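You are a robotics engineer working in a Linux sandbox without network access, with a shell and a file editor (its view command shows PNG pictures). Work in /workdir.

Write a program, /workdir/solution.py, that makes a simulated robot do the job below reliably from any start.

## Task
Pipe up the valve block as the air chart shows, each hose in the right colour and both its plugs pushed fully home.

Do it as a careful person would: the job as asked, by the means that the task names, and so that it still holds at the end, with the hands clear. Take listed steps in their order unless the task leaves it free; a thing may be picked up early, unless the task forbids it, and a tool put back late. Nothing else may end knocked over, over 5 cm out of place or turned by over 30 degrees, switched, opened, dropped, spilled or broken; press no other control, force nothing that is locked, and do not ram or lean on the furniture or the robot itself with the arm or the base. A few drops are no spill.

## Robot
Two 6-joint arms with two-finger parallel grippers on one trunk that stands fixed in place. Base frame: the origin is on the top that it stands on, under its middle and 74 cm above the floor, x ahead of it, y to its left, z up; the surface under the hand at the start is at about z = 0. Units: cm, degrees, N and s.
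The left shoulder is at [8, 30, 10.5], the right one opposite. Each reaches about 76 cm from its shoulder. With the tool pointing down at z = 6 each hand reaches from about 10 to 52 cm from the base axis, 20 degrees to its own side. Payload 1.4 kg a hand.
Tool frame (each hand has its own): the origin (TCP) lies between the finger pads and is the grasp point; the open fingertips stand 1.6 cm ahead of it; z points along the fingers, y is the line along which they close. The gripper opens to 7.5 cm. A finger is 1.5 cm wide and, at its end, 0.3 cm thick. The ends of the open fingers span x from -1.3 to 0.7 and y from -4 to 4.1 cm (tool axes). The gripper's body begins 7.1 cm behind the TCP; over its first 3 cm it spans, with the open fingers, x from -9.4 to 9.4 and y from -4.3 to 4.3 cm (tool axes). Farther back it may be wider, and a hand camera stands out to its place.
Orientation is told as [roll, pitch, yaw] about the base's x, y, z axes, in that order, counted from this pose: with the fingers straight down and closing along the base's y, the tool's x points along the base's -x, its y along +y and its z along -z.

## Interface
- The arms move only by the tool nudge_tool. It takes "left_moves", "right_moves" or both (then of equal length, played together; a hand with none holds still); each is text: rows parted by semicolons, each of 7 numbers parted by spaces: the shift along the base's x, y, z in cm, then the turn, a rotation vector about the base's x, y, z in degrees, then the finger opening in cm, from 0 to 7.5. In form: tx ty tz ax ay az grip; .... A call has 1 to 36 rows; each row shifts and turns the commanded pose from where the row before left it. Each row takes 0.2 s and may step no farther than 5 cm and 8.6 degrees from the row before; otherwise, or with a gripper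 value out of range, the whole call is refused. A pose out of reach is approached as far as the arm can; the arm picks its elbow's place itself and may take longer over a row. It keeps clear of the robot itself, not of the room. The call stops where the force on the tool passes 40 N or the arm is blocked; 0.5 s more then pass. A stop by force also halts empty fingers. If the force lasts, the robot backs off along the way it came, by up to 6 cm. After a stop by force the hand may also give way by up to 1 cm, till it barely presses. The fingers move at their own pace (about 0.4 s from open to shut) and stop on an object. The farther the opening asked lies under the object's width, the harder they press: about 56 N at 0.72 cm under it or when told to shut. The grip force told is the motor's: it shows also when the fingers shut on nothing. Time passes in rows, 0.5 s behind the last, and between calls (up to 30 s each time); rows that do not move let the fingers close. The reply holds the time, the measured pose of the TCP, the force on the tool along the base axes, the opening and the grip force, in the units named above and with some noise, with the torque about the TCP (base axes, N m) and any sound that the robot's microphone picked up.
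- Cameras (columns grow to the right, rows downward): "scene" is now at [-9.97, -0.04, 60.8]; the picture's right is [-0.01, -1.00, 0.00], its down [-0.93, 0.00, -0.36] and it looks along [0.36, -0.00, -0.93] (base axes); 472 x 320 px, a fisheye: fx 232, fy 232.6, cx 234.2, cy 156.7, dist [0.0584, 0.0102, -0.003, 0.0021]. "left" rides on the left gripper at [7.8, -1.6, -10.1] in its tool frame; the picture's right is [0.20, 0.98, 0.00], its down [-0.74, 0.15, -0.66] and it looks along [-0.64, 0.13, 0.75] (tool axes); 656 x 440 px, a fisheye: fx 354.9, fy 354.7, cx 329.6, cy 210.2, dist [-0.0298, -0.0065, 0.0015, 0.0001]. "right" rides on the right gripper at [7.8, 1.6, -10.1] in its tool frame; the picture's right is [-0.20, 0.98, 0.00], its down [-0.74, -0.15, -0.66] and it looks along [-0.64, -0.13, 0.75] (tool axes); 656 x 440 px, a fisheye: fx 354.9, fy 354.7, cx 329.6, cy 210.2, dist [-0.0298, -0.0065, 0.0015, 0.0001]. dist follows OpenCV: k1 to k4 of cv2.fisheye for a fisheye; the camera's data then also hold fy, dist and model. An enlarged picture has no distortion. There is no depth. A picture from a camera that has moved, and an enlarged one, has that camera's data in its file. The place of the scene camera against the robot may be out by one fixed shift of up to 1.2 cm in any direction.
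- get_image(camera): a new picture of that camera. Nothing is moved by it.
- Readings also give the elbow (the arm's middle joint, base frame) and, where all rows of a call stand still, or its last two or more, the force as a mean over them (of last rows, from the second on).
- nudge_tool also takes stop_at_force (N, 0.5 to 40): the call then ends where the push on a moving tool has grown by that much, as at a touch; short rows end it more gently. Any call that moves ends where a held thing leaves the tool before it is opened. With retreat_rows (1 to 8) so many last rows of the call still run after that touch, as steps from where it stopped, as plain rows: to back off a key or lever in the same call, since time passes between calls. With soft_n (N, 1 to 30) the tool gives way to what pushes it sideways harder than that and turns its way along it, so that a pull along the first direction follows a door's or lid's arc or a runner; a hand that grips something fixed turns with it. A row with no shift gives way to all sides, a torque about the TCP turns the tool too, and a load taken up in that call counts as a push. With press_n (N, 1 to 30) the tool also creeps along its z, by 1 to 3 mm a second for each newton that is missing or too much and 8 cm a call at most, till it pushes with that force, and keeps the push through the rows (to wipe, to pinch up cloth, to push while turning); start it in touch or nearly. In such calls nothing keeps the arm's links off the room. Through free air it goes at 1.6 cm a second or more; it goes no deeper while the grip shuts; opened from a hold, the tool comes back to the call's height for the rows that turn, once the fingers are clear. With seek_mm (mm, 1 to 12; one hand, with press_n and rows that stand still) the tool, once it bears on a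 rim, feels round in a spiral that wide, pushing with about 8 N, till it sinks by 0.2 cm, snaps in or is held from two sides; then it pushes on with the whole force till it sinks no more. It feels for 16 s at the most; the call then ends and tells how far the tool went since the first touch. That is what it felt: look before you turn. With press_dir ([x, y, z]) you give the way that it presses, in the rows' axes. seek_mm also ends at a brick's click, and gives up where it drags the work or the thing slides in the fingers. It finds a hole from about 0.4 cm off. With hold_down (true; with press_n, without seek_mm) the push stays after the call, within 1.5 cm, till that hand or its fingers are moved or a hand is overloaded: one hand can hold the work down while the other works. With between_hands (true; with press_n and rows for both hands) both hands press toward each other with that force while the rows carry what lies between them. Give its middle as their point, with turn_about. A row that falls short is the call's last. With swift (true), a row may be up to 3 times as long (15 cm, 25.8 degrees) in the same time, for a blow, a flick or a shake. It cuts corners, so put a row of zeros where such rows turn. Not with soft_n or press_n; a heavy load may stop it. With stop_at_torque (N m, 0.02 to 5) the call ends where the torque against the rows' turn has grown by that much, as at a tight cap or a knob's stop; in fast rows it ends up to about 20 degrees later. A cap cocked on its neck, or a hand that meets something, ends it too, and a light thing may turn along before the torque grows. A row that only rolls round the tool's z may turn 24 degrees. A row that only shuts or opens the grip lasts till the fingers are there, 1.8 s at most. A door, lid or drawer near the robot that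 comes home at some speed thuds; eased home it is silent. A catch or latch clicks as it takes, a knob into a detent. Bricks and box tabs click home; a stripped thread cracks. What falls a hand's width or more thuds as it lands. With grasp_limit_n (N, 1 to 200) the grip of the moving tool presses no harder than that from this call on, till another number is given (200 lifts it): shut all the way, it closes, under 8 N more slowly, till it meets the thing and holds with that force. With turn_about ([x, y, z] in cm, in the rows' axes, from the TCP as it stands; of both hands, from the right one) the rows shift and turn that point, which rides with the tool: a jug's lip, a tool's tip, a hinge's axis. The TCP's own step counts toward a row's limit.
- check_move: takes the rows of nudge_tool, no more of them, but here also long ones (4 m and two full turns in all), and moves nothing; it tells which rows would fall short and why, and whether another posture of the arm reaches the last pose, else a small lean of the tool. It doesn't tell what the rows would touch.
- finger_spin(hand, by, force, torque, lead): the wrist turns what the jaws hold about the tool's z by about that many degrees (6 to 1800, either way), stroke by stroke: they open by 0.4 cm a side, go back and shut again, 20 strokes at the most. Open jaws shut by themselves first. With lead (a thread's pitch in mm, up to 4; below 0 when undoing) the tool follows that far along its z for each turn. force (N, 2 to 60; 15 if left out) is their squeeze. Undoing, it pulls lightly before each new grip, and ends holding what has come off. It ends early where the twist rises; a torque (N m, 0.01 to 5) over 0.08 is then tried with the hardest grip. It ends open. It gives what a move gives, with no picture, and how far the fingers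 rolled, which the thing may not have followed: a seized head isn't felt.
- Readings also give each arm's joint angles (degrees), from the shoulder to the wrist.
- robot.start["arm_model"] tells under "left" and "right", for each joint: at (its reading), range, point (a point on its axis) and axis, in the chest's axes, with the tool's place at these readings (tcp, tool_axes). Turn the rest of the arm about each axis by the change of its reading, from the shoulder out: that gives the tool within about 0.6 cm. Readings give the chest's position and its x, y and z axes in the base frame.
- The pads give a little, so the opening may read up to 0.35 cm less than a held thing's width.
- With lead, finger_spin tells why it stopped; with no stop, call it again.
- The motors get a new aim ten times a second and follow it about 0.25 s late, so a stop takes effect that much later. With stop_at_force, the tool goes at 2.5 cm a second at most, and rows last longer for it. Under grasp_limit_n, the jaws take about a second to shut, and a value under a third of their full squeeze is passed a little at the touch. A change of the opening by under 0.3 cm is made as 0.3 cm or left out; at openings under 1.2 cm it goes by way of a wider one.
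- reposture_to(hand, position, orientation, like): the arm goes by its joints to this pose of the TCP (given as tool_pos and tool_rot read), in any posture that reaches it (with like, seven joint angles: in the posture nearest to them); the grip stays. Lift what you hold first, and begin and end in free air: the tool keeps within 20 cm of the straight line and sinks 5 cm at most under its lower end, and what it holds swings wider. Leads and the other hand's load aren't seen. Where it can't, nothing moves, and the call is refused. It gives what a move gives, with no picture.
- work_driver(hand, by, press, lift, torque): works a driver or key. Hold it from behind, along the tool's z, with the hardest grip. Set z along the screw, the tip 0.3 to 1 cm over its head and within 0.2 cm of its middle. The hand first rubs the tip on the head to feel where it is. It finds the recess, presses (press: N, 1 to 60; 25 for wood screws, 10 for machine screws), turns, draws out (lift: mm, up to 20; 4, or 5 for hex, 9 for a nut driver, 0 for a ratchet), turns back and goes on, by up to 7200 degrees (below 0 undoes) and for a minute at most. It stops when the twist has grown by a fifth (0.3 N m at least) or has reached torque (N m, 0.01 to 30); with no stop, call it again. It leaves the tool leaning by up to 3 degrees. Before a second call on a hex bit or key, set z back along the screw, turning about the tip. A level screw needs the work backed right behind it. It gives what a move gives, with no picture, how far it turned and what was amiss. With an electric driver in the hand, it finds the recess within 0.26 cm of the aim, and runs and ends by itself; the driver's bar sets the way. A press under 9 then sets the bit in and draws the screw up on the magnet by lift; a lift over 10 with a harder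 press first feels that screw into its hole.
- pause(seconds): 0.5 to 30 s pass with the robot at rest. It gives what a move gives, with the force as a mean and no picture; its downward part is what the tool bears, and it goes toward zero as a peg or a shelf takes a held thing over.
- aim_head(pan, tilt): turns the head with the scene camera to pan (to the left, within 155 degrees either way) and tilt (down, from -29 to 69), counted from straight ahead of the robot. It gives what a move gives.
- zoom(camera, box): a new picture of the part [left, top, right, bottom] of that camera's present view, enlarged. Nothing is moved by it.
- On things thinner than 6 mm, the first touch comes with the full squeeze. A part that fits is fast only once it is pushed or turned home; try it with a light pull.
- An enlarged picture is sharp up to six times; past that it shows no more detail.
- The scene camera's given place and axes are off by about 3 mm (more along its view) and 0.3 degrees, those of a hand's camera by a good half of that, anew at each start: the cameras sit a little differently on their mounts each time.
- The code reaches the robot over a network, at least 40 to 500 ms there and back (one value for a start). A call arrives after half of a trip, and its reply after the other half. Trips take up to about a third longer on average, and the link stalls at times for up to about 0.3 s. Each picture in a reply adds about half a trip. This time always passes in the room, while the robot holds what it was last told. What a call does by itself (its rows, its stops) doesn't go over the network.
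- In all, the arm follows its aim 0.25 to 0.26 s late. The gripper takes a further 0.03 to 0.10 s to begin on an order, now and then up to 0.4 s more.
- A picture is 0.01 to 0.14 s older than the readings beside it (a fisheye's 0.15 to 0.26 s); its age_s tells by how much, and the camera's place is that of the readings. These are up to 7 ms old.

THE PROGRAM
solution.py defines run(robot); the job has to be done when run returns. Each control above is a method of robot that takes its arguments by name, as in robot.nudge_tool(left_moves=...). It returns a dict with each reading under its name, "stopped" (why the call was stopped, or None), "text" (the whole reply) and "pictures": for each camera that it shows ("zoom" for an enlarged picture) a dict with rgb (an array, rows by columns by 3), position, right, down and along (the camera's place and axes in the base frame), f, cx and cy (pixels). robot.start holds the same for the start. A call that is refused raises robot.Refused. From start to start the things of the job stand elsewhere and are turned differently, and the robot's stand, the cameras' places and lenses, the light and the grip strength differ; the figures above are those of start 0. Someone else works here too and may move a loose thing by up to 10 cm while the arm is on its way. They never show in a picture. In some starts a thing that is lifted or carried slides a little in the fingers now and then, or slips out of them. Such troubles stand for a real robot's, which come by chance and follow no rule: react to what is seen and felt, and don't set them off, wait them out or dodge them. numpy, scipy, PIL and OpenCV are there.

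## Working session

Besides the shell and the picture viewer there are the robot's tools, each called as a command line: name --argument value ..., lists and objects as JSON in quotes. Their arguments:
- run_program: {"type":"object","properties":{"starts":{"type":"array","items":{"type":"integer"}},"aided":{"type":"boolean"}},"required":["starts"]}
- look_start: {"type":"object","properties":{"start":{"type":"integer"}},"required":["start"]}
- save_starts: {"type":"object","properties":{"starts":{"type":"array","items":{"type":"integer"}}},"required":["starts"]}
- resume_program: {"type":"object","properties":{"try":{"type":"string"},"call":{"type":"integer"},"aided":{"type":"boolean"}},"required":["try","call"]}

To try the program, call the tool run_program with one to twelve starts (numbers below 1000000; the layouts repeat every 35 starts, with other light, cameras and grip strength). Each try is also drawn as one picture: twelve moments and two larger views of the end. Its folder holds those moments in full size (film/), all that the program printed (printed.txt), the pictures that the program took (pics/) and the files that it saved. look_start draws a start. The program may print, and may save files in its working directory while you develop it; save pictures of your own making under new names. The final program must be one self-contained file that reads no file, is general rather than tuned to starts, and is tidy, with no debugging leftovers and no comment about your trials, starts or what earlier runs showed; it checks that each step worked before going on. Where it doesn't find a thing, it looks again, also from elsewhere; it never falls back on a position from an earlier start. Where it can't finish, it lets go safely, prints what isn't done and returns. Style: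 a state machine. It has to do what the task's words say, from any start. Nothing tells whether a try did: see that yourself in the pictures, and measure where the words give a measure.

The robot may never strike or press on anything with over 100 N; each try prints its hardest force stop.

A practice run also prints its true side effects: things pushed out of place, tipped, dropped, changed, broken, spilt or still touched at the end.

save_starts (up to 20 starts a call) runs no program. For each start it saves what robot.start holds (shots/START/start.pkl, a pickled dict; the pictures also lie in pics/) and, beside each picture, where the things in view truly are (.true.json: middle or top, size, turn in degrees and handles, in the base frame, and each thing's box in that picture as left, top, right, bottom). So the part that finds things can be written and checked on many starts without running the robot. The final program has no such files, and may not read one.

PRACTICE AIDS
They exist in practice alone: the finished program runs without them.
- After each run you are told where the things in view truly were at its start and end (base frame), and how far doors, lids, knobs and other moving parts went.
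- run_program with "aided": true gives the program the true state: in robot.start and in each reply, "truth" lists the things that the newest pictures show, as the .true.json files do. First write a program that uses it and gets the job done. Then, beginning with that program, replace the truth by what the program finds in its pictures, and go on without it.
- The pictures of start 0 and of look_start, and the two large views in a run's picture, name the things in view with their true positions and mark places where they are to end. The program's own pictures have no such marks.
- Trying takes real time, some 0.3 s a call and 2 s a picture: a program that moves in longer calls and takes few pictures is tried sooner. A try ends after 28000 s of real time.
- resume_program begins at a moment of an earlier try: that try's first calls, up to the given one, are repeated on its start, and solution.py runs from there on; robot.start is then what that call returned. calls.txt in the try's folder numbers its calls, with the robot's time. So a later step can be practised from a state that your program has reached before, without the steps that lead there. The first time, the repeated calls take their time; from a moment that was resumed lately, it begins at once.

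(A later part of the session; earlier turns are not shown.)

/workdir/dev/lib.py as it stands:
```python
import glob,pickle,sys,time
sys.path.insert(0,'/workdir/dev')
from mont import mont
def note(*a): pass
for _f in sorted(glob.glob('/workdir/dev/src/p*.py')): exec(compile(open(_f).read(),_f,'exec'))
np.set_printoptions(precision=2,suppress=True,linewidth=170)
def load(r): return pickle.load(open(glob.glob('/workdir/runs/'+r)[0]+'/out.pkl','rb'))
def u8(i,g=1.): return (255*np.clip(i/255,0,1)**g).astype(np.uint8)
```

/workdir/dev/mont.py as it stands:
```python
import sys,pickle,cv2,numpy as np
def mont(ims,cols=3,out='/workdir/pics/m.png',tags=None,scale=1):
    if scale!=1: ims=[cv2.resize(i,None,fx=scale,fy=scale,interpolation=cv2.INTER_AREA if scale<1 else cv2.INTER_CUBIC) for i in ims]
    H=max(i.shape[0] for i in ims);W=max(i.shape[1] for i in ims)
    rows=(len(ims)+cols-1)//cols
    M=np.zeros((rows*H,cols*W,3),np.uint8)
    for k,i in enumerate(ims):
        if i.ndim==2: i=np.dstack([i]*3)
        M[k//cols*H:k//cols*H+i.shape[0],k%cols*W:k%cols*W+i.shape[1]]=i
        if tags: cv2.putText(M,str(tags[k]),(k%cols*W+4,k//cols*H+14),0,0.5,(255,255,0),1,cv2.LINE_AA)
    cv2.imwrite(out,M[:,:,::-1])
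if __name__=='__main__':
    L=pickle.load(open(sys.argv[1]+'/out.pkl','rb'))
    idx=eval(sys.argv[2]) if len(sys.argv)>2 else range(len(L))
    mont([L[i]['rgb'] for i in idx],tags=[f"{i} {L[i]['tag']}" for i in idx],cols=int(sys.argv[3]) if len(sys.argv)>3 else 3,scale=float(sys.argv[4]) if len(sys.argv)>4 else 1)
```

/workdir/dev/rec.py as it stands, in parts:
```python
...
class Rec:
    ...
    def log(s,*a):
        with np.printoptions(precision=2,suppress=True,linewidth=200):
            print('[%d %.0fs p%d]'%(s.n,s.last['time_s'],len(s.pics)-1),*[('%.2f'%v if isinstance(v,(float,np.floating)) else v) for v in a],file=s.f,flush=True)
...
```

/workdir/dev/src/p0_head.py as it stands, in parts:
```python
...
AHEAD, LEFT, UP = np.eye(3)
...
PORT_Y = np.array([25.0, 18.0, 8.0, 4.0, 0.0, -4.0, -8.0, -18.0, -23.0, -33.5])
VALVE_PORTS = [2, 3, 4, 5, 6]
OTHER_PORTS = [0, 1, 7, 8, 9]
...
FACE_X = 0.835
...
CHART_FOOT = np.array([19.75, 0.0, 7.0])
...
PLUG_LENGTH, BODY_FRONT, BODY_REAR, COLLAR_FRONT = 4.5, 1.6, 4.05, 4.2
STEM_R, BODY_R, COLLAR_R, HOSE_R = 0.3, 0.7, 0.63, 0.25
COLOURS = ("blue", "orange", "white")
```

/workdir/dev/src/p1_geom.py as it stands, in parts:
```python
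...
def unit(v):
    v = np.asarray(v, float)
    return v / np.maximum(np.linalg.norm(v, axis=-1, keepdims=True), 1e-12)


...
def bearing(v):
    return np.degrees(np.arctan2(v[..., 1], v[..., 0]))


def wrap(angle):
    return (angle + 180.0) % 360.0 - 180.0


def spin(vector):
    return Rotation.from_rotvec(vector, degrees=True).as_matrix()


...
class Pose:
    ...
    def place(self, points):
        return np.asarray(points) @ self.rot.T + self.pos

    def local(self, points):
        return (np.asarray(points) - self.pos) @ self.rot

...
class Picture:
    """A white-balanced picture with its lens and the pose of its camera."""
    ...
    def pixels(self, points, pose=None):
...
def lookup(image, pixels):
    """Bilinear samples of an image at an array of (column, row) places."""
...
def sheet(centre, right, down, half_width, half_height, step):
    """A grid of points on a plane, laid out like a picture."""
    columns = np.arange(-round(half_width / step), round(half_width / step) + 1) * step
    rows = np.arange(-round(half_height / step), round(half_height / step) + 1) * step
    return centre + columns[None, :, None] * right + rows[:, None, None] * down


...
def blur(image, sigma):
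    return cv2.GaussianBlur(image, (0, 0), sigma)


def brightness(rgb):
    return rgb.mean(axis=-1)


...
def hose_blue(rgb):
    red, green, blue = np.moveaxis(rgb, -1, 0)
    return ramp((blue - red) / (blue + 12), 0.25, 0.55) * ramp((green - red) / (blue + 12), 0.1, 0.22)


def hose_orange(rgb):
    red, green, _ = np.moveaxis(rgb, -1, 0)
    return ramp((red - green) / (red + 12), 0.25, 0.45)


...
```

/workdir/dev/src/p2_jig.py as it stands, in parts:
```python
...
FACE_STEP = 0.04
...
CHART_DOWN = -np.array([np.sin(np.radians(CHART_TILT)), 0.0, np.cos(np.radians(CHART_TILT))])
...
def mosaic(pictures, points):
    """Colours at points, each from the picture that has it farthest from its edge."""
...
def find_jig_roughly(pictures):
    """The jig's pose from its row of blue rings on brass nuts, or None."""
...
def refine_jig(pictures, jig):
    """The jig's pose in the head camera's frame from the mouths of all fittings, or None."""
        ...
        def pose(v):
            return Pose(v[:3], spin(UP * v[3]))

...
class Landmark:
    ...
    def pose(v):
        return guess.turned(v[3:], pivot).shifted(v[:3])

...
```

View /workdir/pics/m.png

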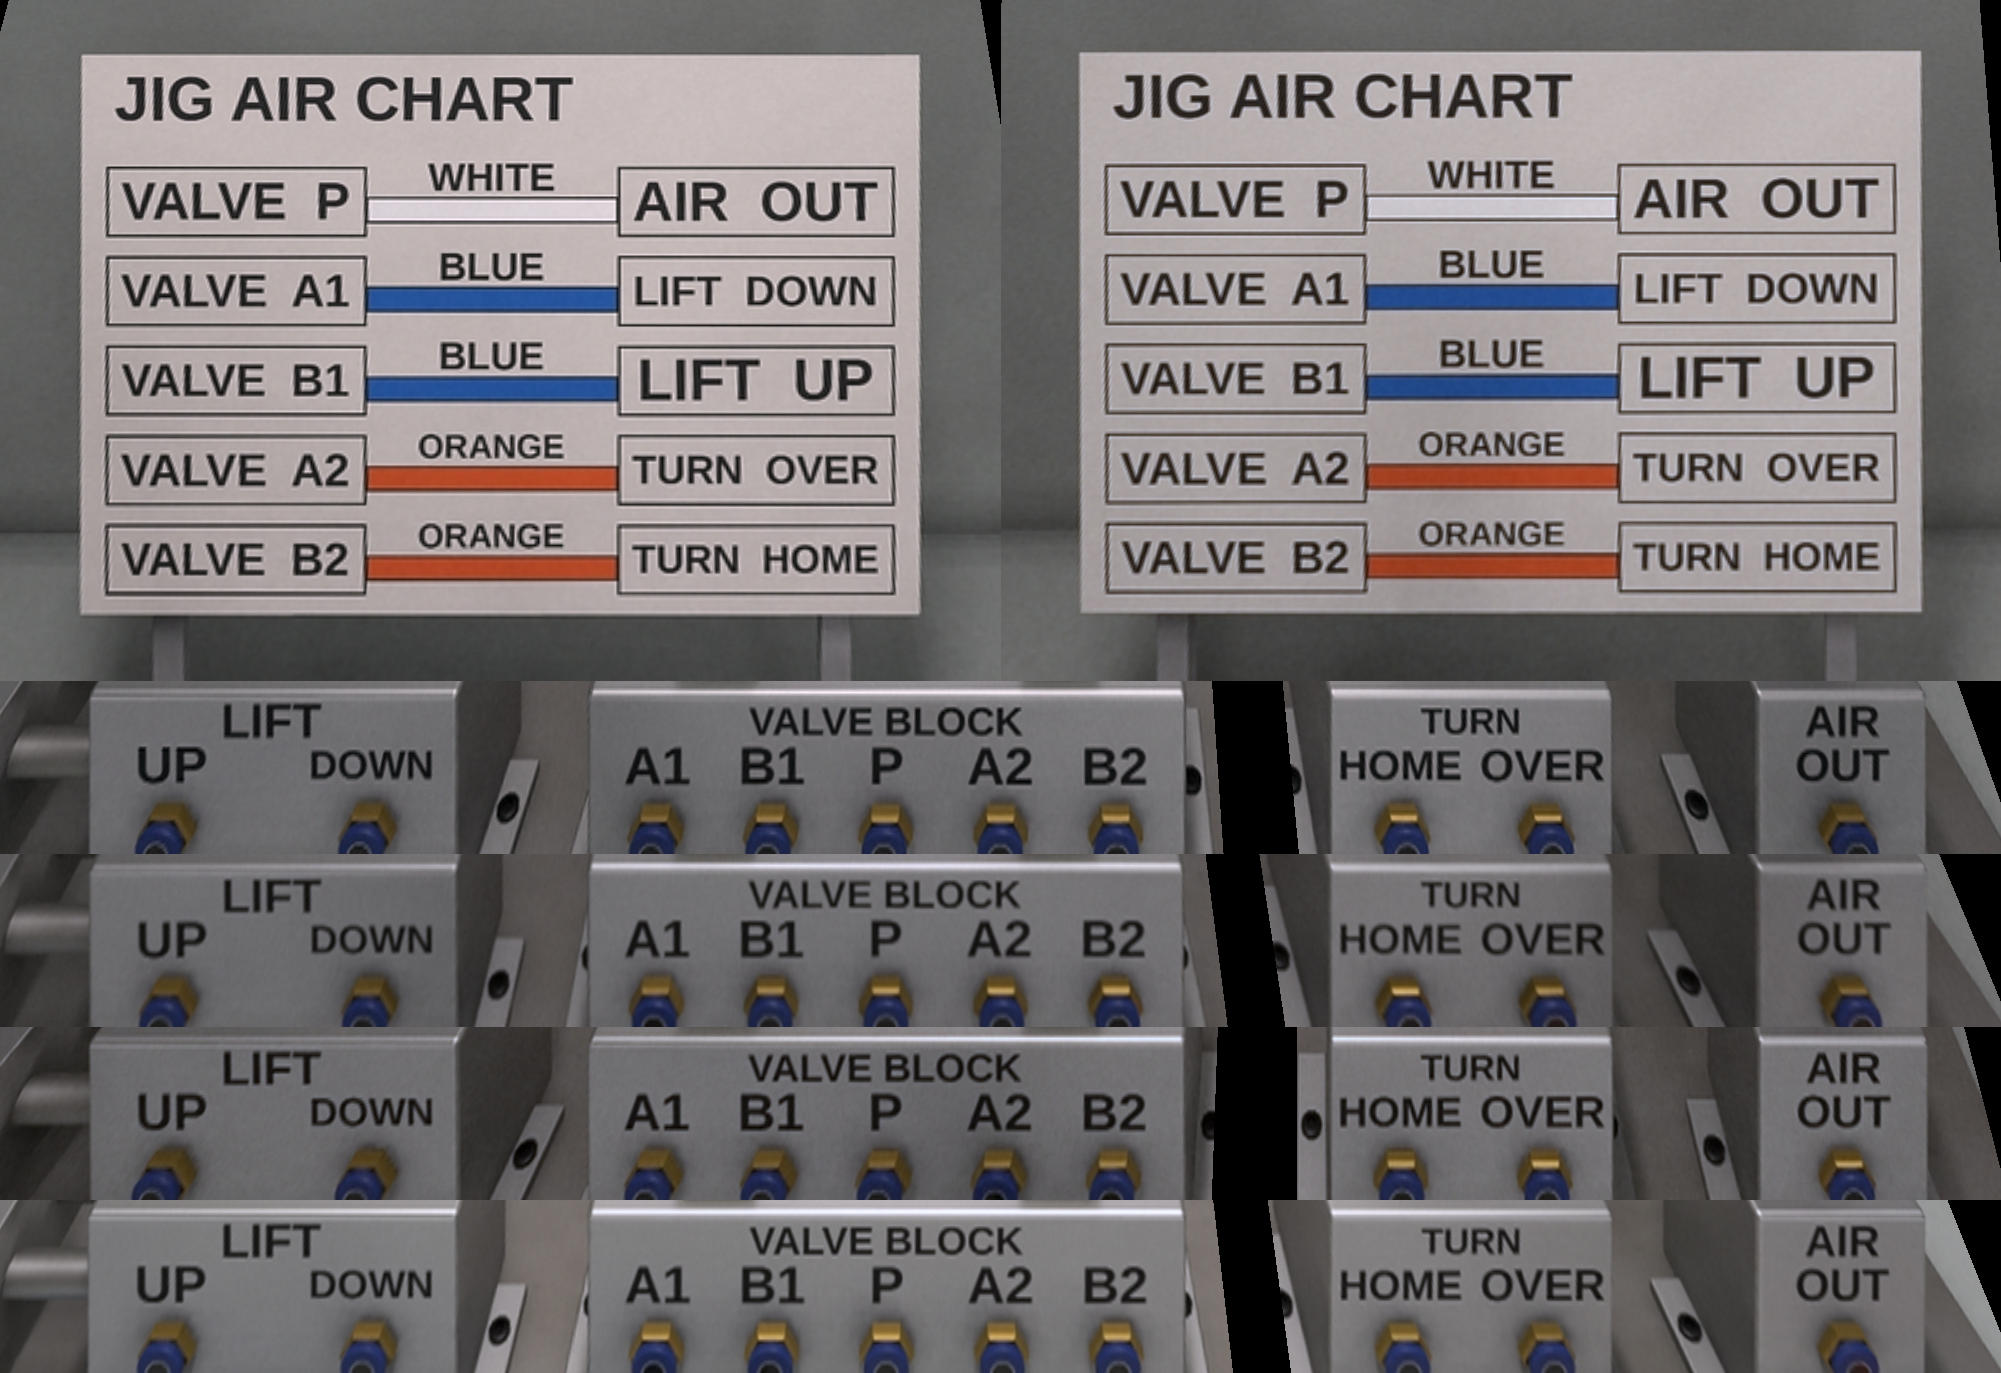

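```bash
cd /workdir/dev; cat >> src/p2_jig.py <<'E'


# ---------------------------------------------------------------- the chart

@dataclass
class Line:
    """One line of the chart: a hose colour and the two fittings that it joins."""
    colour: str
    ports: tuple


def last_word(cell):
    """The last word in a cell of the chart, with a margin of a fifth of its height."""
    ink = cell < 0.5 * (np.median(cell) + cell.min())
    columns, rows = np.flatnonzero(ink.any(axis=0)), np.flatnonzero(ink.any(axis=1))
    if len(rows) < 10 or len(columns) < 10:
        return None
    first = columns[np.diff(columns).argmax() + 1]
    word = cell[rows[0]:rows[-1] + 1, first:columns[-1] + 1]
    return np.pad(word, len(word) // 5, constant_values=np.median(cell))


def label_likeness(word, label):
    """How well a word, at whatever size, matches the middle of a fitting's label."""
    best = 0.0
    for height in np.arange(1.2, 2.1, 0.05):
        scale = height / FACE_STEP / len(word)
        scaled = blur(cv2.resize(word, None, fx=scale, fy=scale, interpolation=cv2.INTER_AREA), 1.0)
        top, left = (np.array(label.shape) - scaled.shape) // 2 - 6
        if min(top, left) > 0:
            best = max(best, cv2.matchTemplate(label[top:-top, left:-left], scaled, cv2.TM_CCOEFF_NORMED).max())
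    return best


def read_chart(chart, faces, jig):
    """The chart's lines, by matching its words to the fittings' labels; None if unreadable."""
    labels = [blur(brightness(mosaic(faces, jig.place(
        sheet(np.array([FACE_X, y, 2.05]), -LEFT, -UP, 3.2, 1.4, FACE_STEP)))), 0.6) for y in PORT_Y]

    def cut(y, height, half_width, half_height):
        centre = CHART_FOOT + y * LEFT - height * CHART_DOWN
        return chart.colours(jig.place(sheet(centre, -LEFT, CHART_DOWN, half_width, half_height, 0.05)))

    ends = []
    for ports, y, half_width in ((VALVE_PORTS, 13.15, 6.1), (OTHER_PORTS, -12.8, 6.5)):
        words = [last_word(brightness(cut(y, height, half_width, 1.35))) for height in CHART_ROWS]
        if any(word is None for word in words):
            return None
        likeness = np.array([[label_likeness(word, labels[port]) for port in ports] for word in words])
        rows, picks = linear_sum_assignment(-likeness)
        read_chart.debug = getattr(read_chart, "debug", []) + [likeness]  # DEV
        if likeness[rows, picks].min() < 0.55:
            return None
        ends.append([ports[pick] for pick in picks])
    bars = [cut(0.4, height - 0.45, 5.0, 0.25) for height in CHART_ROWS]
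    colours = [COLOURS[np.argmax([hose_blue(bar).mean(), hose_orange(bar).mean(), 0.4])] for bar in bars]
    return [Line(colour, tuple(sorted(ports))) for colour, *ports in zip(colours, *ends)]
E
sed -i 's/^CHART_TILT = .*/CHART_TILT = 17.9\nCHART_ROWS = (20.95, 16.5, 12.0, 7.5, 3.05)/' src/p0_head.py
cat > t6.py <<'E'
from lib import *
for s in (0,1,2,3,5,6,7,8,9,10,12,14):
    L=load(f'009_start{s}'); g=Picture(L[0]).gains; P=[Picture(p,g) for p in L[:8]]
    jig=refine_jig(P[4:7],find_jig_roughly(P[1:4]))
    read_chart.debug=[]; t=time.time()
    r=read_chart(P[7],P[4:7],jig)
    print(s,[(l.colour,l.ports) for l in r],[(np.sort(d,1)[:,-1].min().round(2),np.sort(d,1)[:,-2].max().round(2)) for d in read_chart.debug],round(time.time()-t,2))
L=load('006_start0'); print([(i,p['tag'],p['rgb'].shape) for i,p in enumerate(L)])
ims=[p['rgb'] for p in L if p['tag'] in('up','front zoom','front full','shut','front','side')][:4]
for s,k in((0,0),(3,1),(8,0),(12,1),(5,2)):
    ims+= [[p['rgb'] for p in load(f'009_start{s}') if p['tag'].startswith('hover')][k]]
mont(ims)
E
python3 t6.py
```

```text
0 [('white', (4, 9)), ('blue', (1, 2)), ('blue', (0, 3)), ('orange', (5, 8)), ('orange', (6, 7))] [(np.float32(0.97), np.float32(0.81)), (np.float32(0.95), np.float32(0.61))] 0.46
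1 [('white', (4, 9)), ('blue', (1, 2)), ('blue', (0, 3)), ('orange', (5, 8)), ('orange', (6, 7))] [(np.float32(0.98), np.float32(0.81)), (np.float32(0.97), np.float32(0.6))] 0.48
2 [('white', (4, 9)), ('blue', (1, 2)), ('blue', (0, 3)), ('orange', (5, 8)), ('orange', (6, 7))] [(np.float32(0.97), np.float32(0.82)), (np.float32(0.95), np.float32(0.62))] 0.47
3 [('white', (4, 9)), ('blue', (1, 2)), ('blue', (0, 3)), ('orange', (5, 8)), ('orange', (6, 7))] [(np.float32(0.97), np.float32(0.81)), (np.float32(0.96), np.float32(0.63))] 0.47
5 [('white', (4, 9)), ('blue', (1, 2)), ('blue', (0, 3)), ('orange', (5, 8)), ('orange', (6, 7))] [(np.float32(0.98), np.float32(0.81)), (np.float32(0.96), np.float32(0.61))] 0.49
6 [('white', (4, 9)), ('blue', (1, 2)), ('blue', (0, 3)), ('orange', (5, 8)), ('orange', (6, 7))] [(np.float32(0.97), np.float32(0.81)), (np.float32(0.95), np.float32(0.6))] 0.49
7 [('white', (4, 9)), ('blue', (1, 2)), ('blue', (0, 3)), ('orange', (5, 8)), ('orange', (6, 7))] [(np.float32(0.98), np.float32(0.82)), (np.float32(0.97), np.float32(0.61))] 0.46
8 [('white', (4, 9)), ('blue', (1, 2)), ('blue', (0, 3)), ('orange', (5, 8)), ('orange', (6, 7))] [(np.float32(0.98), np.float32(0.82)), (np.float32(0.96), np.float32(0.62))] 0.46
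9 [('white', (4, 9)), ('blue', (1, 2)), ('blue', (0, 3)), ('orange', (5, 8)), ('orange', (6, 7))] [(np.float32(0.97), np.float32(0.81)), (np.float32(0.95), np.float32(0.63))] 0.45
10 [('white', (4, 9)), ('blue', (1, 2)), ('blue', (0, 3)), ('orange', (5, 8)), ('orange', (6, 7))] [(np.float32(0.98), np.float32(0.81)), (np.float32(0.96), np.float32(0.61))] 0.45
12 [('white', (4, 9)), ('blue', (1, 2)), ('blue', (0, 3)), ('orange', (5, 8)), ('orange', (6, 7))] [(np.float32(0.97), np.float32(0.82)), (np.float32(0.96), np.float32(0.62))] 0.46
14 [('white', (4, 9)), ('blue', (1, 2)), ('blue', (0, 3)), ('orange', (5, 8)), ('orange', (6, 7))] [(np.float32(0.98), np.float32(0.82)), (np.float32(0.97), np.float32(0.61))] 0.47
[(0, 'pre', (656, 656, 3)), (1, 'down', (656, 656, 3)), (2, 'shut', (656, 656, 3)), (3, 'up', (656, 656, 3)), (4, 'front', (656, 656, 3)), (5, 'front', (440, 656, 3)), (6, 'side', (440, 656, 3)), (7, 'side', (656, 656, 3)), (8, 'sc', (472, 472, 3))]
```

View /workdir/pics/m.png

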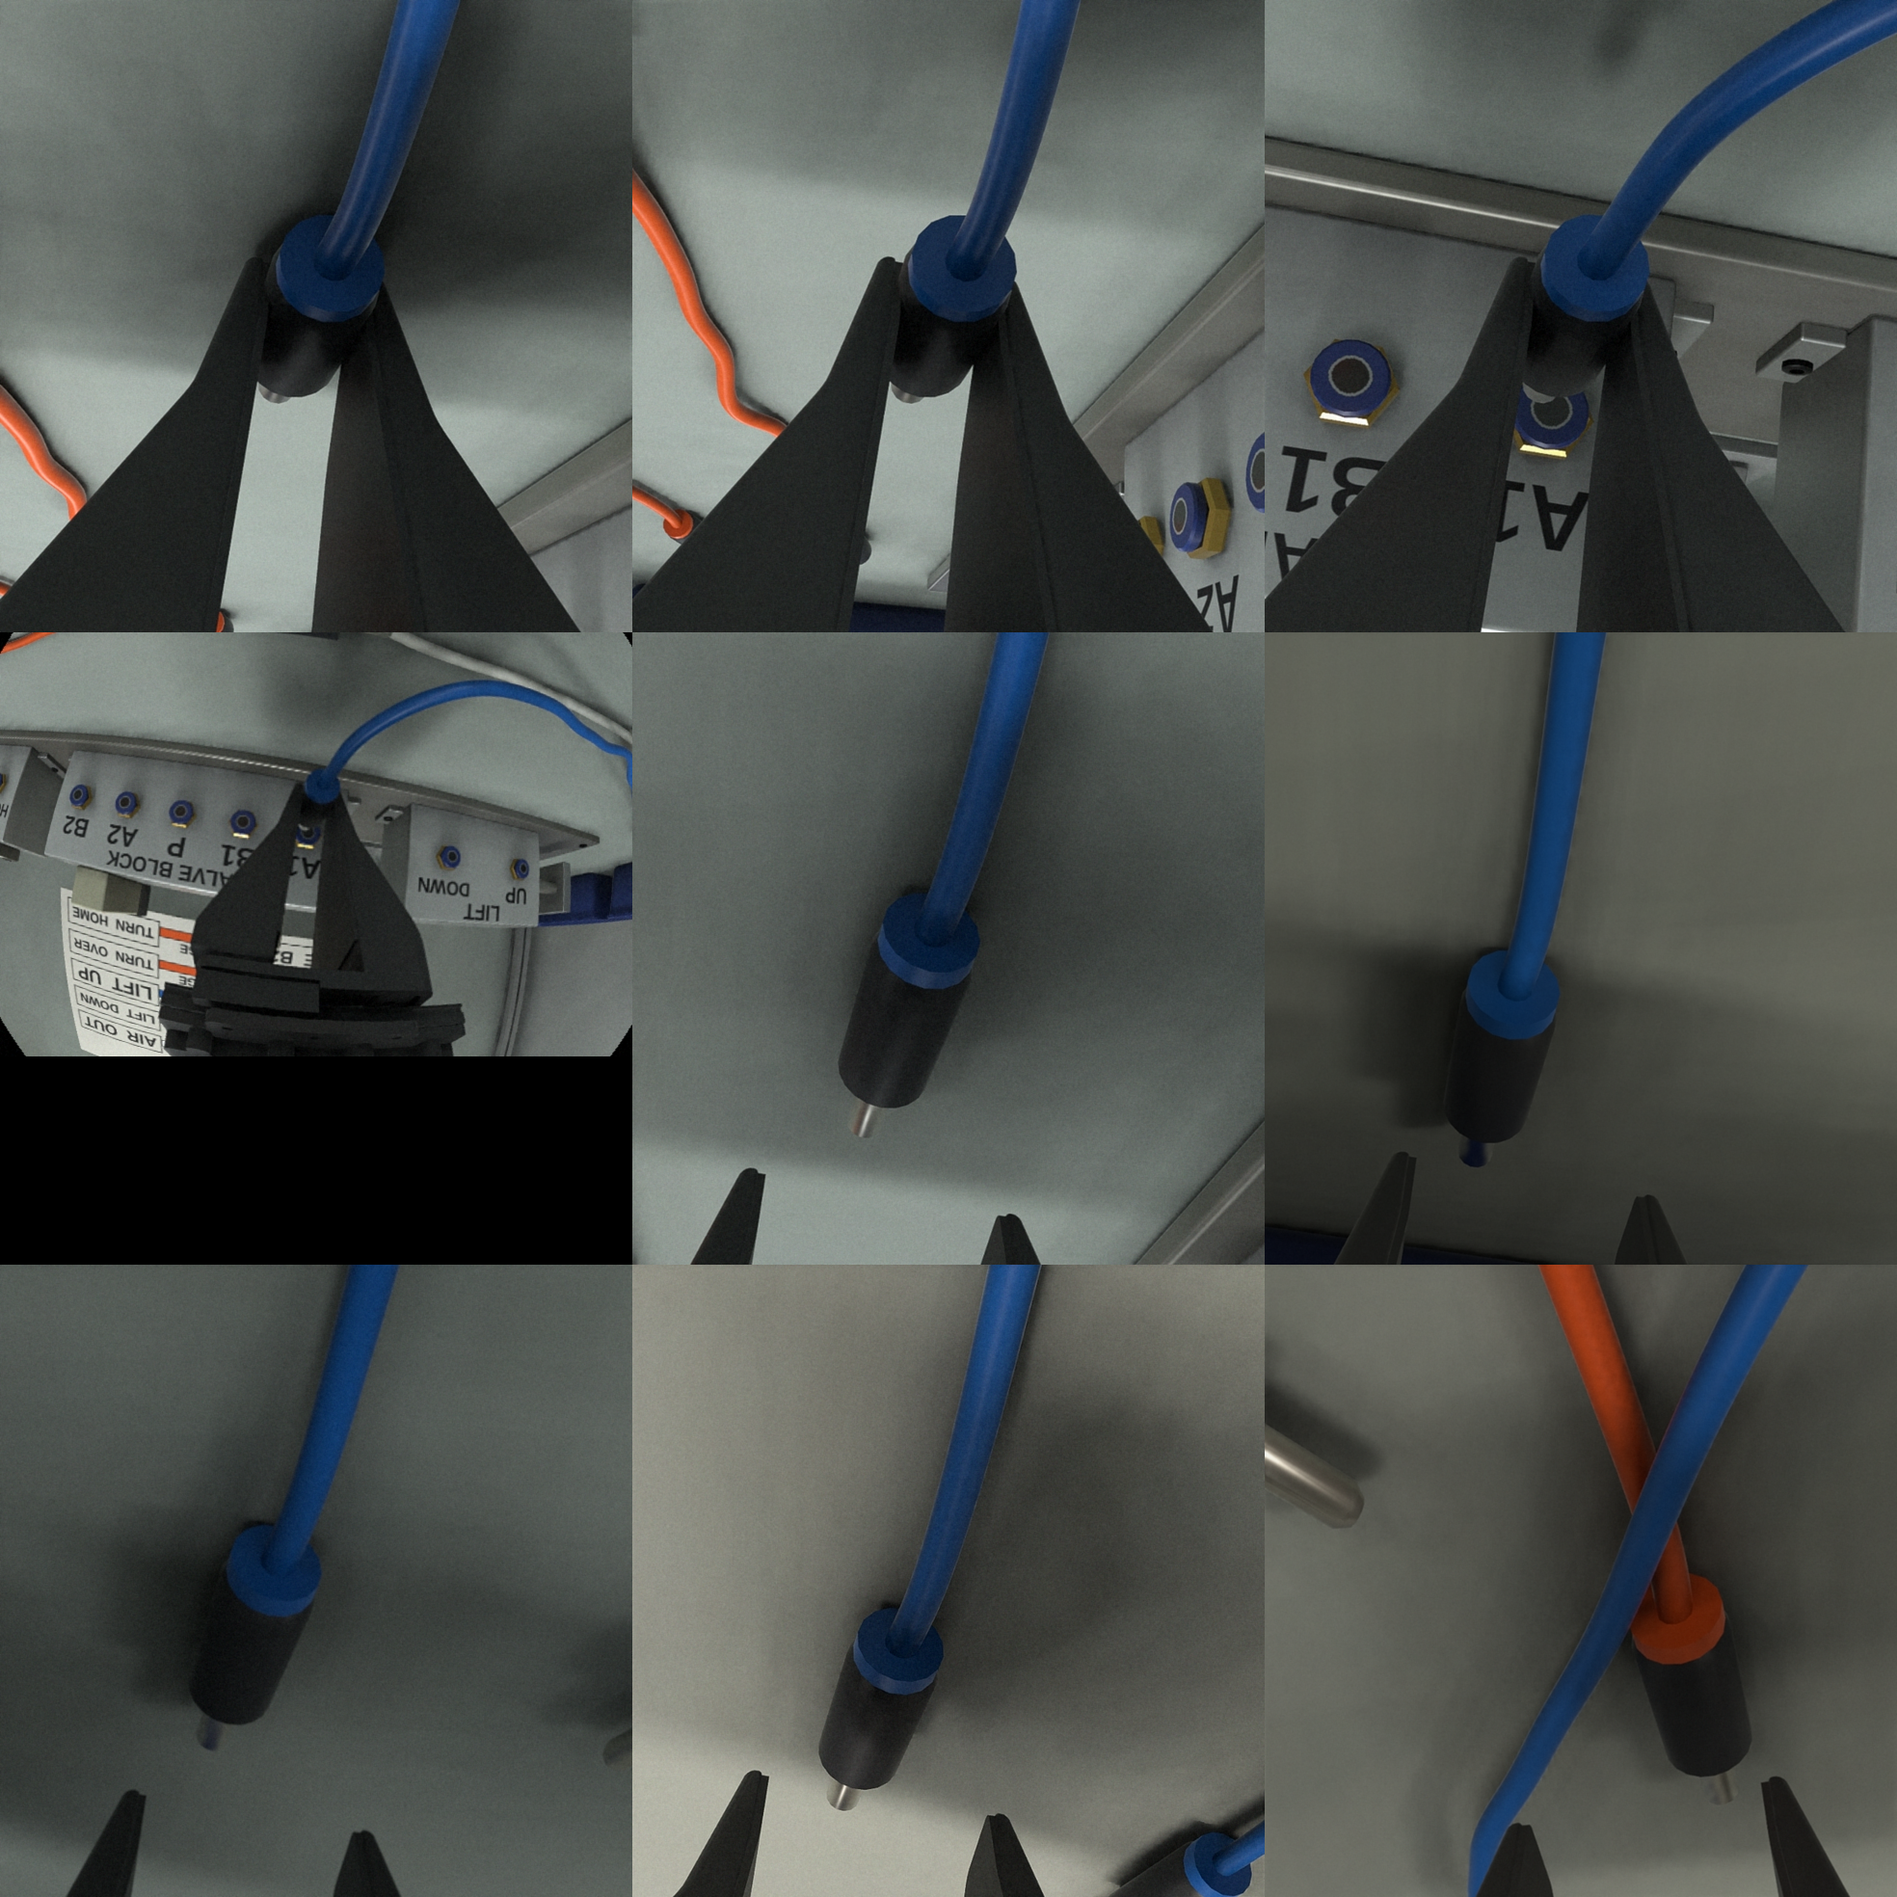

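```bash
cd /workdir/dev; cat > src/p3_plug.py <<'E'


# ---------------------------------------------------------------- plugs, close up

@dataclass
class Plug:
    colour: str
    middle: np.ndarray
    axis: np.ndarray
    score: float = 0.0

    def at(self, back):
        """The point of its axis that lies so far behind the tip."""
        return self.middle + (PLUG_LENGTH / 2 - back) * self.axis

    def moved(self, pose):
        return Plug(self.colour, pose.place(self.middle), pose.rot @ self.axis, self.score)


BODY_EDGE, COLLAR_EDGE, STEM_EDGE = range(3)


def rim(back, radius, angles, outward, kind):
    return [(back, radius, angle, outward, kind) for angle in angles]


def flanks(backs, radius, kind):
    return [(back, radius, angle, 0, kind) for back in backs for angle in (-87, 87)]


COLLAR_OUTLINE = (rim(COLLAR_FRONT, COLLAR_R, range(-80, 81, 10), 1, COLLAR_EDGE)
                  + rim(PLUG_LENGTH, COLLAR_R, range(95, 266, 10), -1, COLLAR_EDGE))
LOOSE_OUTLINE = np.array(COLLAR_OUTLINE + flanks(np.linspace(1.8, 3.7, 10), BODY_R, BODY_EDGE)
                         + rim(BODY_FRONT, BODY_R, range(-80, 81, 10), 1, BODY_EDGE)
                         + rim(0.12, STEM_R, range(-75, 76, 30), 1, STEM_EDGE)
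                         + flanks((0.3, 0.6), STEM_R, STEM_EDGE))
HELD_OUTLINE = np.array(COLLAR_OUTLINE + rim(BODY_FRONT, BODY_R, range(-48, 49, 6), 1, BODY_EDGE)
                        + rim(0.12, STEM_R, range(-50, 51, 20), 1, STEM_EDGE))


class PlugFinder:
    """Fits the outline of a plug, seen from behind and above, to the edges in a picture."""

    def __init__(self, picture, colour, outline):
        self.picture, self.colour, self.outline = picture, colour, outline
        self.random = np.random.default_rng(0)

    def layers(self, sigma):
        rgb = blur(self.picture.rgb, sigma)
        light = np.log(brightness(rgb) + 12)
        tint = (rgb[..., 2] - rgb[..., 0]) / (np.median(brightness(rgb)) * 0.4 + brightness(rgb) + 8)
        collar = {"blue": tint, "orange": -tint, "white": 0.7 * light}[self.colour]
        return np.dstack([-light, 0.7 * collar, light]).astype(np.float32)

    def edges(self, middles, axes):
        """Points of the outline for many poses, and the outward normals there."""
        back, radius, angle, outward, _ = self.outline.T[..., None]
        eye = self.picture.pose.pos
        middles, axes = middles[:, None], axes[:, None]
        side = unit(np.cross(axes, eye - middles))
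        radial = np.cos(np.radians(angle)) * np.cross(side, axes) + np.sin(np.radians(angle)) * side
        points = middles + (PLUG_LENGTH / 2 - back) * axes + radius * radial
        tangent = np.where(outward == 0, axes, np.cross(axes, radial))
        normals = unit(np.cross(tangent, points - eye))
        return points, normals * np.sign((normals * radial).sum(axis=-1, keepdims=True))

    def contrasts(self, layers, inner, outer):
        kind = self.outline[:, 4].astype(int)
        step = (lookup(layers, inner) - lookup(layers, outer))[..., np.arange(len(kind)), kind]
        step = np.where(kind == STEM_EDGE, 0.7 * np.abs(step), step)
        return step / (np.abs(step) + 0.2)

    def straddle(self, middles, axes, gap):
        points, normals = self.edges(middles, axes)
        return self.picture.pixels(points - gap * normals), self.picture.pixels(points + gap * normals)

    def search(self, guess, reach, turns):
        """The best pose on a grid of shifts across the view and turns about the vertical."""
        eye, gap = self.picture.pose, 0.12
        depth = eye.local(guess.middle)[2]
        scale = self.picture.focal[0] / depth
        layers = self.layers(0.05 * scale)
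        shifts = sheet(np.zeros(3), AHEAD, LEFT, reach, reach, 0.1).reshape(-1, 3)
        shifts = shifts[np.linalg.norm(shifts, axis=1) <= reach]
        offsets = shifts[:, None, :2] * scale
        best = Plug(self.colour, guess.middle, guess.axis, -1.0)
        for turn in turns:
            axis = spin(UP * turn) @ guess.axis
            inner, outer = self.straddle(guess.middle[None], axis[None], gap)
            scores = self.contrasts(layers, inner + offsets, outer + offsets).mean(axis=1)
            if scores.max() > best.score:
                best = Plug(self.colour, guess.middle + eye.rot @ shifts[scores.argmax()], axis, scores.max())
        return best

    def refine(self, plug, depth_spread, turn_spread):
        """Climbs to the best fit in all five freedoms, with ever finer edges."""
        ray = unit(plug.middle - self.picture.pose.pos)
        side = unit(np.cross(plug.axis, ray))
        frame = np.array([side, np.cross(ray, side), ray])
        scale = self.picture.focal[0] / np.linalg.norm(plug.middle - self.picture.pose.pos)

        def poses(v):
            axes = unit(plug.axis + v[:, 3:4] * side + v[:, 4:5] * np.cross(side, plug.axis))
            return plug.at(3.5) + v[:, :3] @ frame + (3.5 - PLUG_LENGTH / 2) * axes, axes

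        mean = np.zeros(5)
        spread = np.diag([0.1, 0.1, depth_spread, np.radians(turn_spread), np.radians(turn_spread)]) ** 2
        for gap in (0.1, 0.06, 0.035, 0.025):
            layers = self.layers(max(0.4 * gap * scale, 1.0))
            for _ in range(4):
                trials = self.random.multivariate_normal(mean, spread, 160)
                scores = self.contrasts(layers, *self.straddle(*poses(trials), gap)).mean(axis=1)
                elite = trials[np.argsort(-scores)[:20]]
                spread = 0.4 * spread + 0.6 * (elite - mean).T @ (elite - mean) / len(elite)
                mean = elite.mean(axis=0)
        middles, axes = poses(mean[None])
        score = self.contrasts(self.layers(0.02 * scale), *self.straddle(middles, axes, 0.05)).mean()
        return Plug(self.colour, middles[0], axes[0], float(score))


def sight_loose_plug(picture, guess, reach):
    finder = PlugFinder(picture, guess.colour, LOOSE_OUTLINE)
    return finder.refine(finder.search(guess, reach, range(-18, 19, 6)), 0.7, 6.0)


def sight_held_plug(picture, guess):
    finder = PlugFinder(picture, guess.colour, HELD_OUTLINE)
    return finder.refine(finder.search(guess, 0.9, [0]), 0.5, 4.0)
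E
cat >> lib.py <<'E'
def draw_plug(pic,plug,outline,half=170,g=0.6):
    im=u8(pic.rgb,g).copy(); pts,_=PlugFinder(pic,plug.colour,outline).edges(plug.middle[None],plug.axis[None])
    for q in pic.pixels(pts[0]): cv2.circle(im,tuple((q*8).astype(int)),9,(0,255,0),-1,cv2.LINE_AA,3)
    c=pic.pixels(plug.at(2.7)); 
    return cv2.getRectSubPix(im,(2*half,2*half),(float(c[0]),float(c[1])))
E
cat > t7.py <<'E'
from lib import *
ims=[];tags=[]
for s in (0,1,2,3,5,6,7,8,9,10,12,14):
    L=load(f'009_start{s}')
    G={}
    for p in L:
        if p['tag'].startswith('port'): G[p['cam']]=Picture(p).gains
        if p['tag'].startswith('hover'):
            col,c,d=p['plug']; pic=Picture(p,G[p['cam']]); t=time.time()
            r=sight_loose_plug(pic,Plug(col,c,d),1.8)
            print(len(ims),s,p['cam'],col,'%.2f'%r.score,r.middle-c,'yaw %.1f pitch %.1f (%.1f)'%(wrap(bearing(r.axis)-bearing(d)),np.degrees(np.arcsin(r.axis[2])),np.degrees(np.arcsin(d[2]))),'%.2fs'%(time.time()-t))
            ims.append(draw_plug(pic,r,LOOSE_OUTLINE)); tags.append('%d %.2f'%(len(tags),r.score))
mont(ims,10,tags=tags,scale=0.58)
E
python3 t7.py
```

```text
0 0 left blue 0.58 [ 0.03 -0.02  0.07] yaw -0.1 pitch 0.7 (0.0) 0.25s
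1 0 left blue 0.61 [ 0.42 -0.25 -0.1 ] yaw -1.3 pitch -2.3 (0.0) 0.25s
2 0 left blue 0.57 [-0.    0.29  0.28] yaw -0.6 pitch 0.1 (0.0) 0.24s
3 0 right orange 0.63 [ 0.28  0.29 -0.2 ] yaw 2.5 pitch 3.6 (2.7) 0.25s
4 0 right orange 0.61 [ 0.57  0.19 -0.1 ] yaw 0.8 pitch -0.1 (-2.6) 0.25s
5 1 left blue 0.60 [0.59 0.66 0.07] yaw 2.4 pitch -1.8 (0.0) 0.25s
6 1 right orange 0.63 [-0.12 -1.12 -0.55] yaw 0.3 pitch -2.1 (0.0) 0.26s
7 1 right orange 0.64 [ 0.01 -0.07 -0.52] yaw -2.4 pitch -2.4 (0.0) 0.26s
8 1 right orange 0.63 [-0.2  -0.66 -0.68] yaw -0.9 pitch -6.5 (-2.6) 0.26s
9 2 left blue 0.59 [ 0.24 -0.91  0.52] yaw -2.0 pitch 2.1 (0.0) 0.25s
10 2 left blue 0.54 [0.19 0.42 0.15] yaw -2.4 pitch 0.6 (0.0) 0.25s
11 2 left blue 0.61 [ 0.24 -0.82  0.55] yaw -2.5 pitch 1.5 (0.0) 0.25s
12 2 right orange 0.59 [0.2  0.7  0.38] yaw 2.4 pitch 0.8 (0.0) 0.26s
13 2 right orange 0.56 [-0.2   0.02  0.46] yaw 2.7 pitch 0.7 (0.0) 0.25s
14 3 left blue 0.33 [ 0.06 -1.13  0.25] yaw 4.3 pitch -2.2 (-2.7) 0.24s
15 3 left blue 0.55 [0.3  1.16 0.36] yaw -0.5 pitch 1.3 (0.0) 0.24s
16 3 left white 0.17 [-0.99 -0.93 -0.51] yaw -6.3 pitch -2.0 (0.0) 0.24s
17 3 right orange 0.59 [-0.94  1.47  0.81] yaw -3.3 pitch 4.0 (2.7) 0.25s
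18 5 left blue 0.58 [-0.81 -1.19  0.76] yaw -1.5 pitch -4.5 (-5.3) 0.24s
19 5 right orange 0.60 [-0.83  1.75  0.56] yaw 4.6 pitch 4.3 (0.0) 0.24s
20 5 right orange 0.60 [-0.85  1.65  0.51] yaw 1.8 pitch 3.7 (0.0) 0.25s
21 5 right white 0.20 [-1.46  0.92 -5.49] yaw 6.5 pitch -45.6 (0.0) 0.24s
22 6 left blue 0.51 [0.52 0.7  1.  ] yaw -2.1 pitch 1.2 (0.0) 0.24s
23 6 right orange 0.64 [-0.41  0.54  0.73] yaw -4.0 pitch 1.0 (0.0) 0.24s
24 6 right orange 0.61 [ 0.8  -0.54  0.3 ] yaw -5.0 pitch -0.1 (0.0) 0.23s
25 6 right white 0.59 [-0.51  0.53  0.99] yaw -3.9 pitch 1.1 (0.0) 0.24s
26 7 left blue 0.59 [-0.27 -0.2  -0.06] yaw -0.8 pitch 0.1 (0.0) 0.24s
27 7 left blue 0.56 [-0.34  0.31  0.39] yaw -1.2 pitch -6.0 (-2.7) 0.25s
28 7 left white 0.58 [ 0.13 -0.02  0.8 ] yaw 0.5 pitch -0.1 (0.0) 0.25s
29 7 right orange 0.63 [-0.28  1.43  0.91] yaw 1.8 pitch 1.2 (0.0) 0.24s
30 7 right orange 0.39 [ 1.67 -3.79 -4.9 ] yaw 1.1 pitch 12.5 (0.0) 0.23s
31 8 left blue 0.55 [0.55 0.08 0.53] yaw -2.9 pitch -2.2 (0.0) 0.24s
32 8 left orange -0.00 [-0.62 -0.66  0.66] yaw 20.1 pitch -2.2 (0.0) 0.23s
33 8 left orange 0.63 [-1.07 -0.87  1.09] yaw -3.0 pitch 2.0 (0.0) 0.23s
34 8 right orange 0.02 [ 0.34 -0.83  0.34] yaw 64.8 pitch 12.7 (0.0) 0.23s
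35 8 right orange 0.00 [0.74 0.53 1.28] yaw -21.2 pitch 1.9 (0.0) 0.28s
36 9 left blue 0.51 [-0.62  1.63  0.68] yaw -3.0 pitch 3.9 (0.0) 0.25s
37 9 left blue 0.59 [ 0.27 -1.66  0.73] yaw -2.5 pitch 1.6 (0.0) 0.24s
38 9 right orange 0.52 [ 0.2   0.58 -0.02] yaw -1.5 pitch 5.8 (5.2) 0.24s
39 9 right orange 0.37 [ 0.14 -1.37 -1.87] yaw 6.4 pitch -8.9 (0.0) 0.23s
40 10 left blue 0.63 [ 0.28 -1.22 -0.45] yaw -0.5 pitch -3.1 (0.0) 0.23s
41 10 left blue 0.61 [ 0.07 -0.03 -0.25] yaw -0.6 pitch -1.3 (0.0) 0.23s
42 10 left white 0.61 [ 0.96  0.68 -0.4 ] yaw 0.0 pitch -2.5 (0.0) 0.23s
43 10 right orange 0.13 [-0.4   0.52  0.61] yaw -8.0 pitch -6.3 (0.0) 0.23s
44 10 right orange 0.62 [0.1  0.1  0.26] yaw 0.1 pitch -0.7 (0.0) 0.23s
45 12 left blue 0.44 [-0.14  0.91  0.77] yaw 0.6 pitch 2.3 (0.0) 0.23s
46 12 left blue 0.63 [ 0.09 -1.22  0.5 ] yaw -1.2 pitch 0.9 (0.0) 0.23s
47 12 right orange 0.62 [0.35 0.94 0.34] yaw -0.0 pitch 0.2 (0.0) 0.24s
48 12 right orange 0.64 [0.38 0.83 0.42] yaw -2.0 pitch 0.7 (0.0) 0.24s
49 12 right orange 0.50 [-0.16 -0.83  0.68] yaw 1.3 pitch 2.5 (0.0) 0.23s
50 14 left blue 0.60 [ 0.01 -0.36 -0.3 ] yaw -2.0 pitch -2.9 (-2.7) 0.25s
51 14 left blue 0.57 [ 0.43  0.93 -0.  ] yaw -0.4 pitch -8.1 (-7.8) 0.25s
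52 14 left blue 0.57 [ 0.18  0.61 -0.39] yaw -0.1 pitch -4.9 (-2.6) 0.25s
53 14 right orange 0.51 [-1.1   0.98  0.68] yaw -3.2 pitch 1.8 (0.0) 0.26s
54 14 right orange 0.63 [-0.45  0.74  0.47] yaw -5.0 pitch 1.3 (0.0) 0.26s
55 14 right orange 0.22 [  1.24  -8.63 -10.67] yaw 5.9 pitch -14.4 (0.0) 0.25s
```

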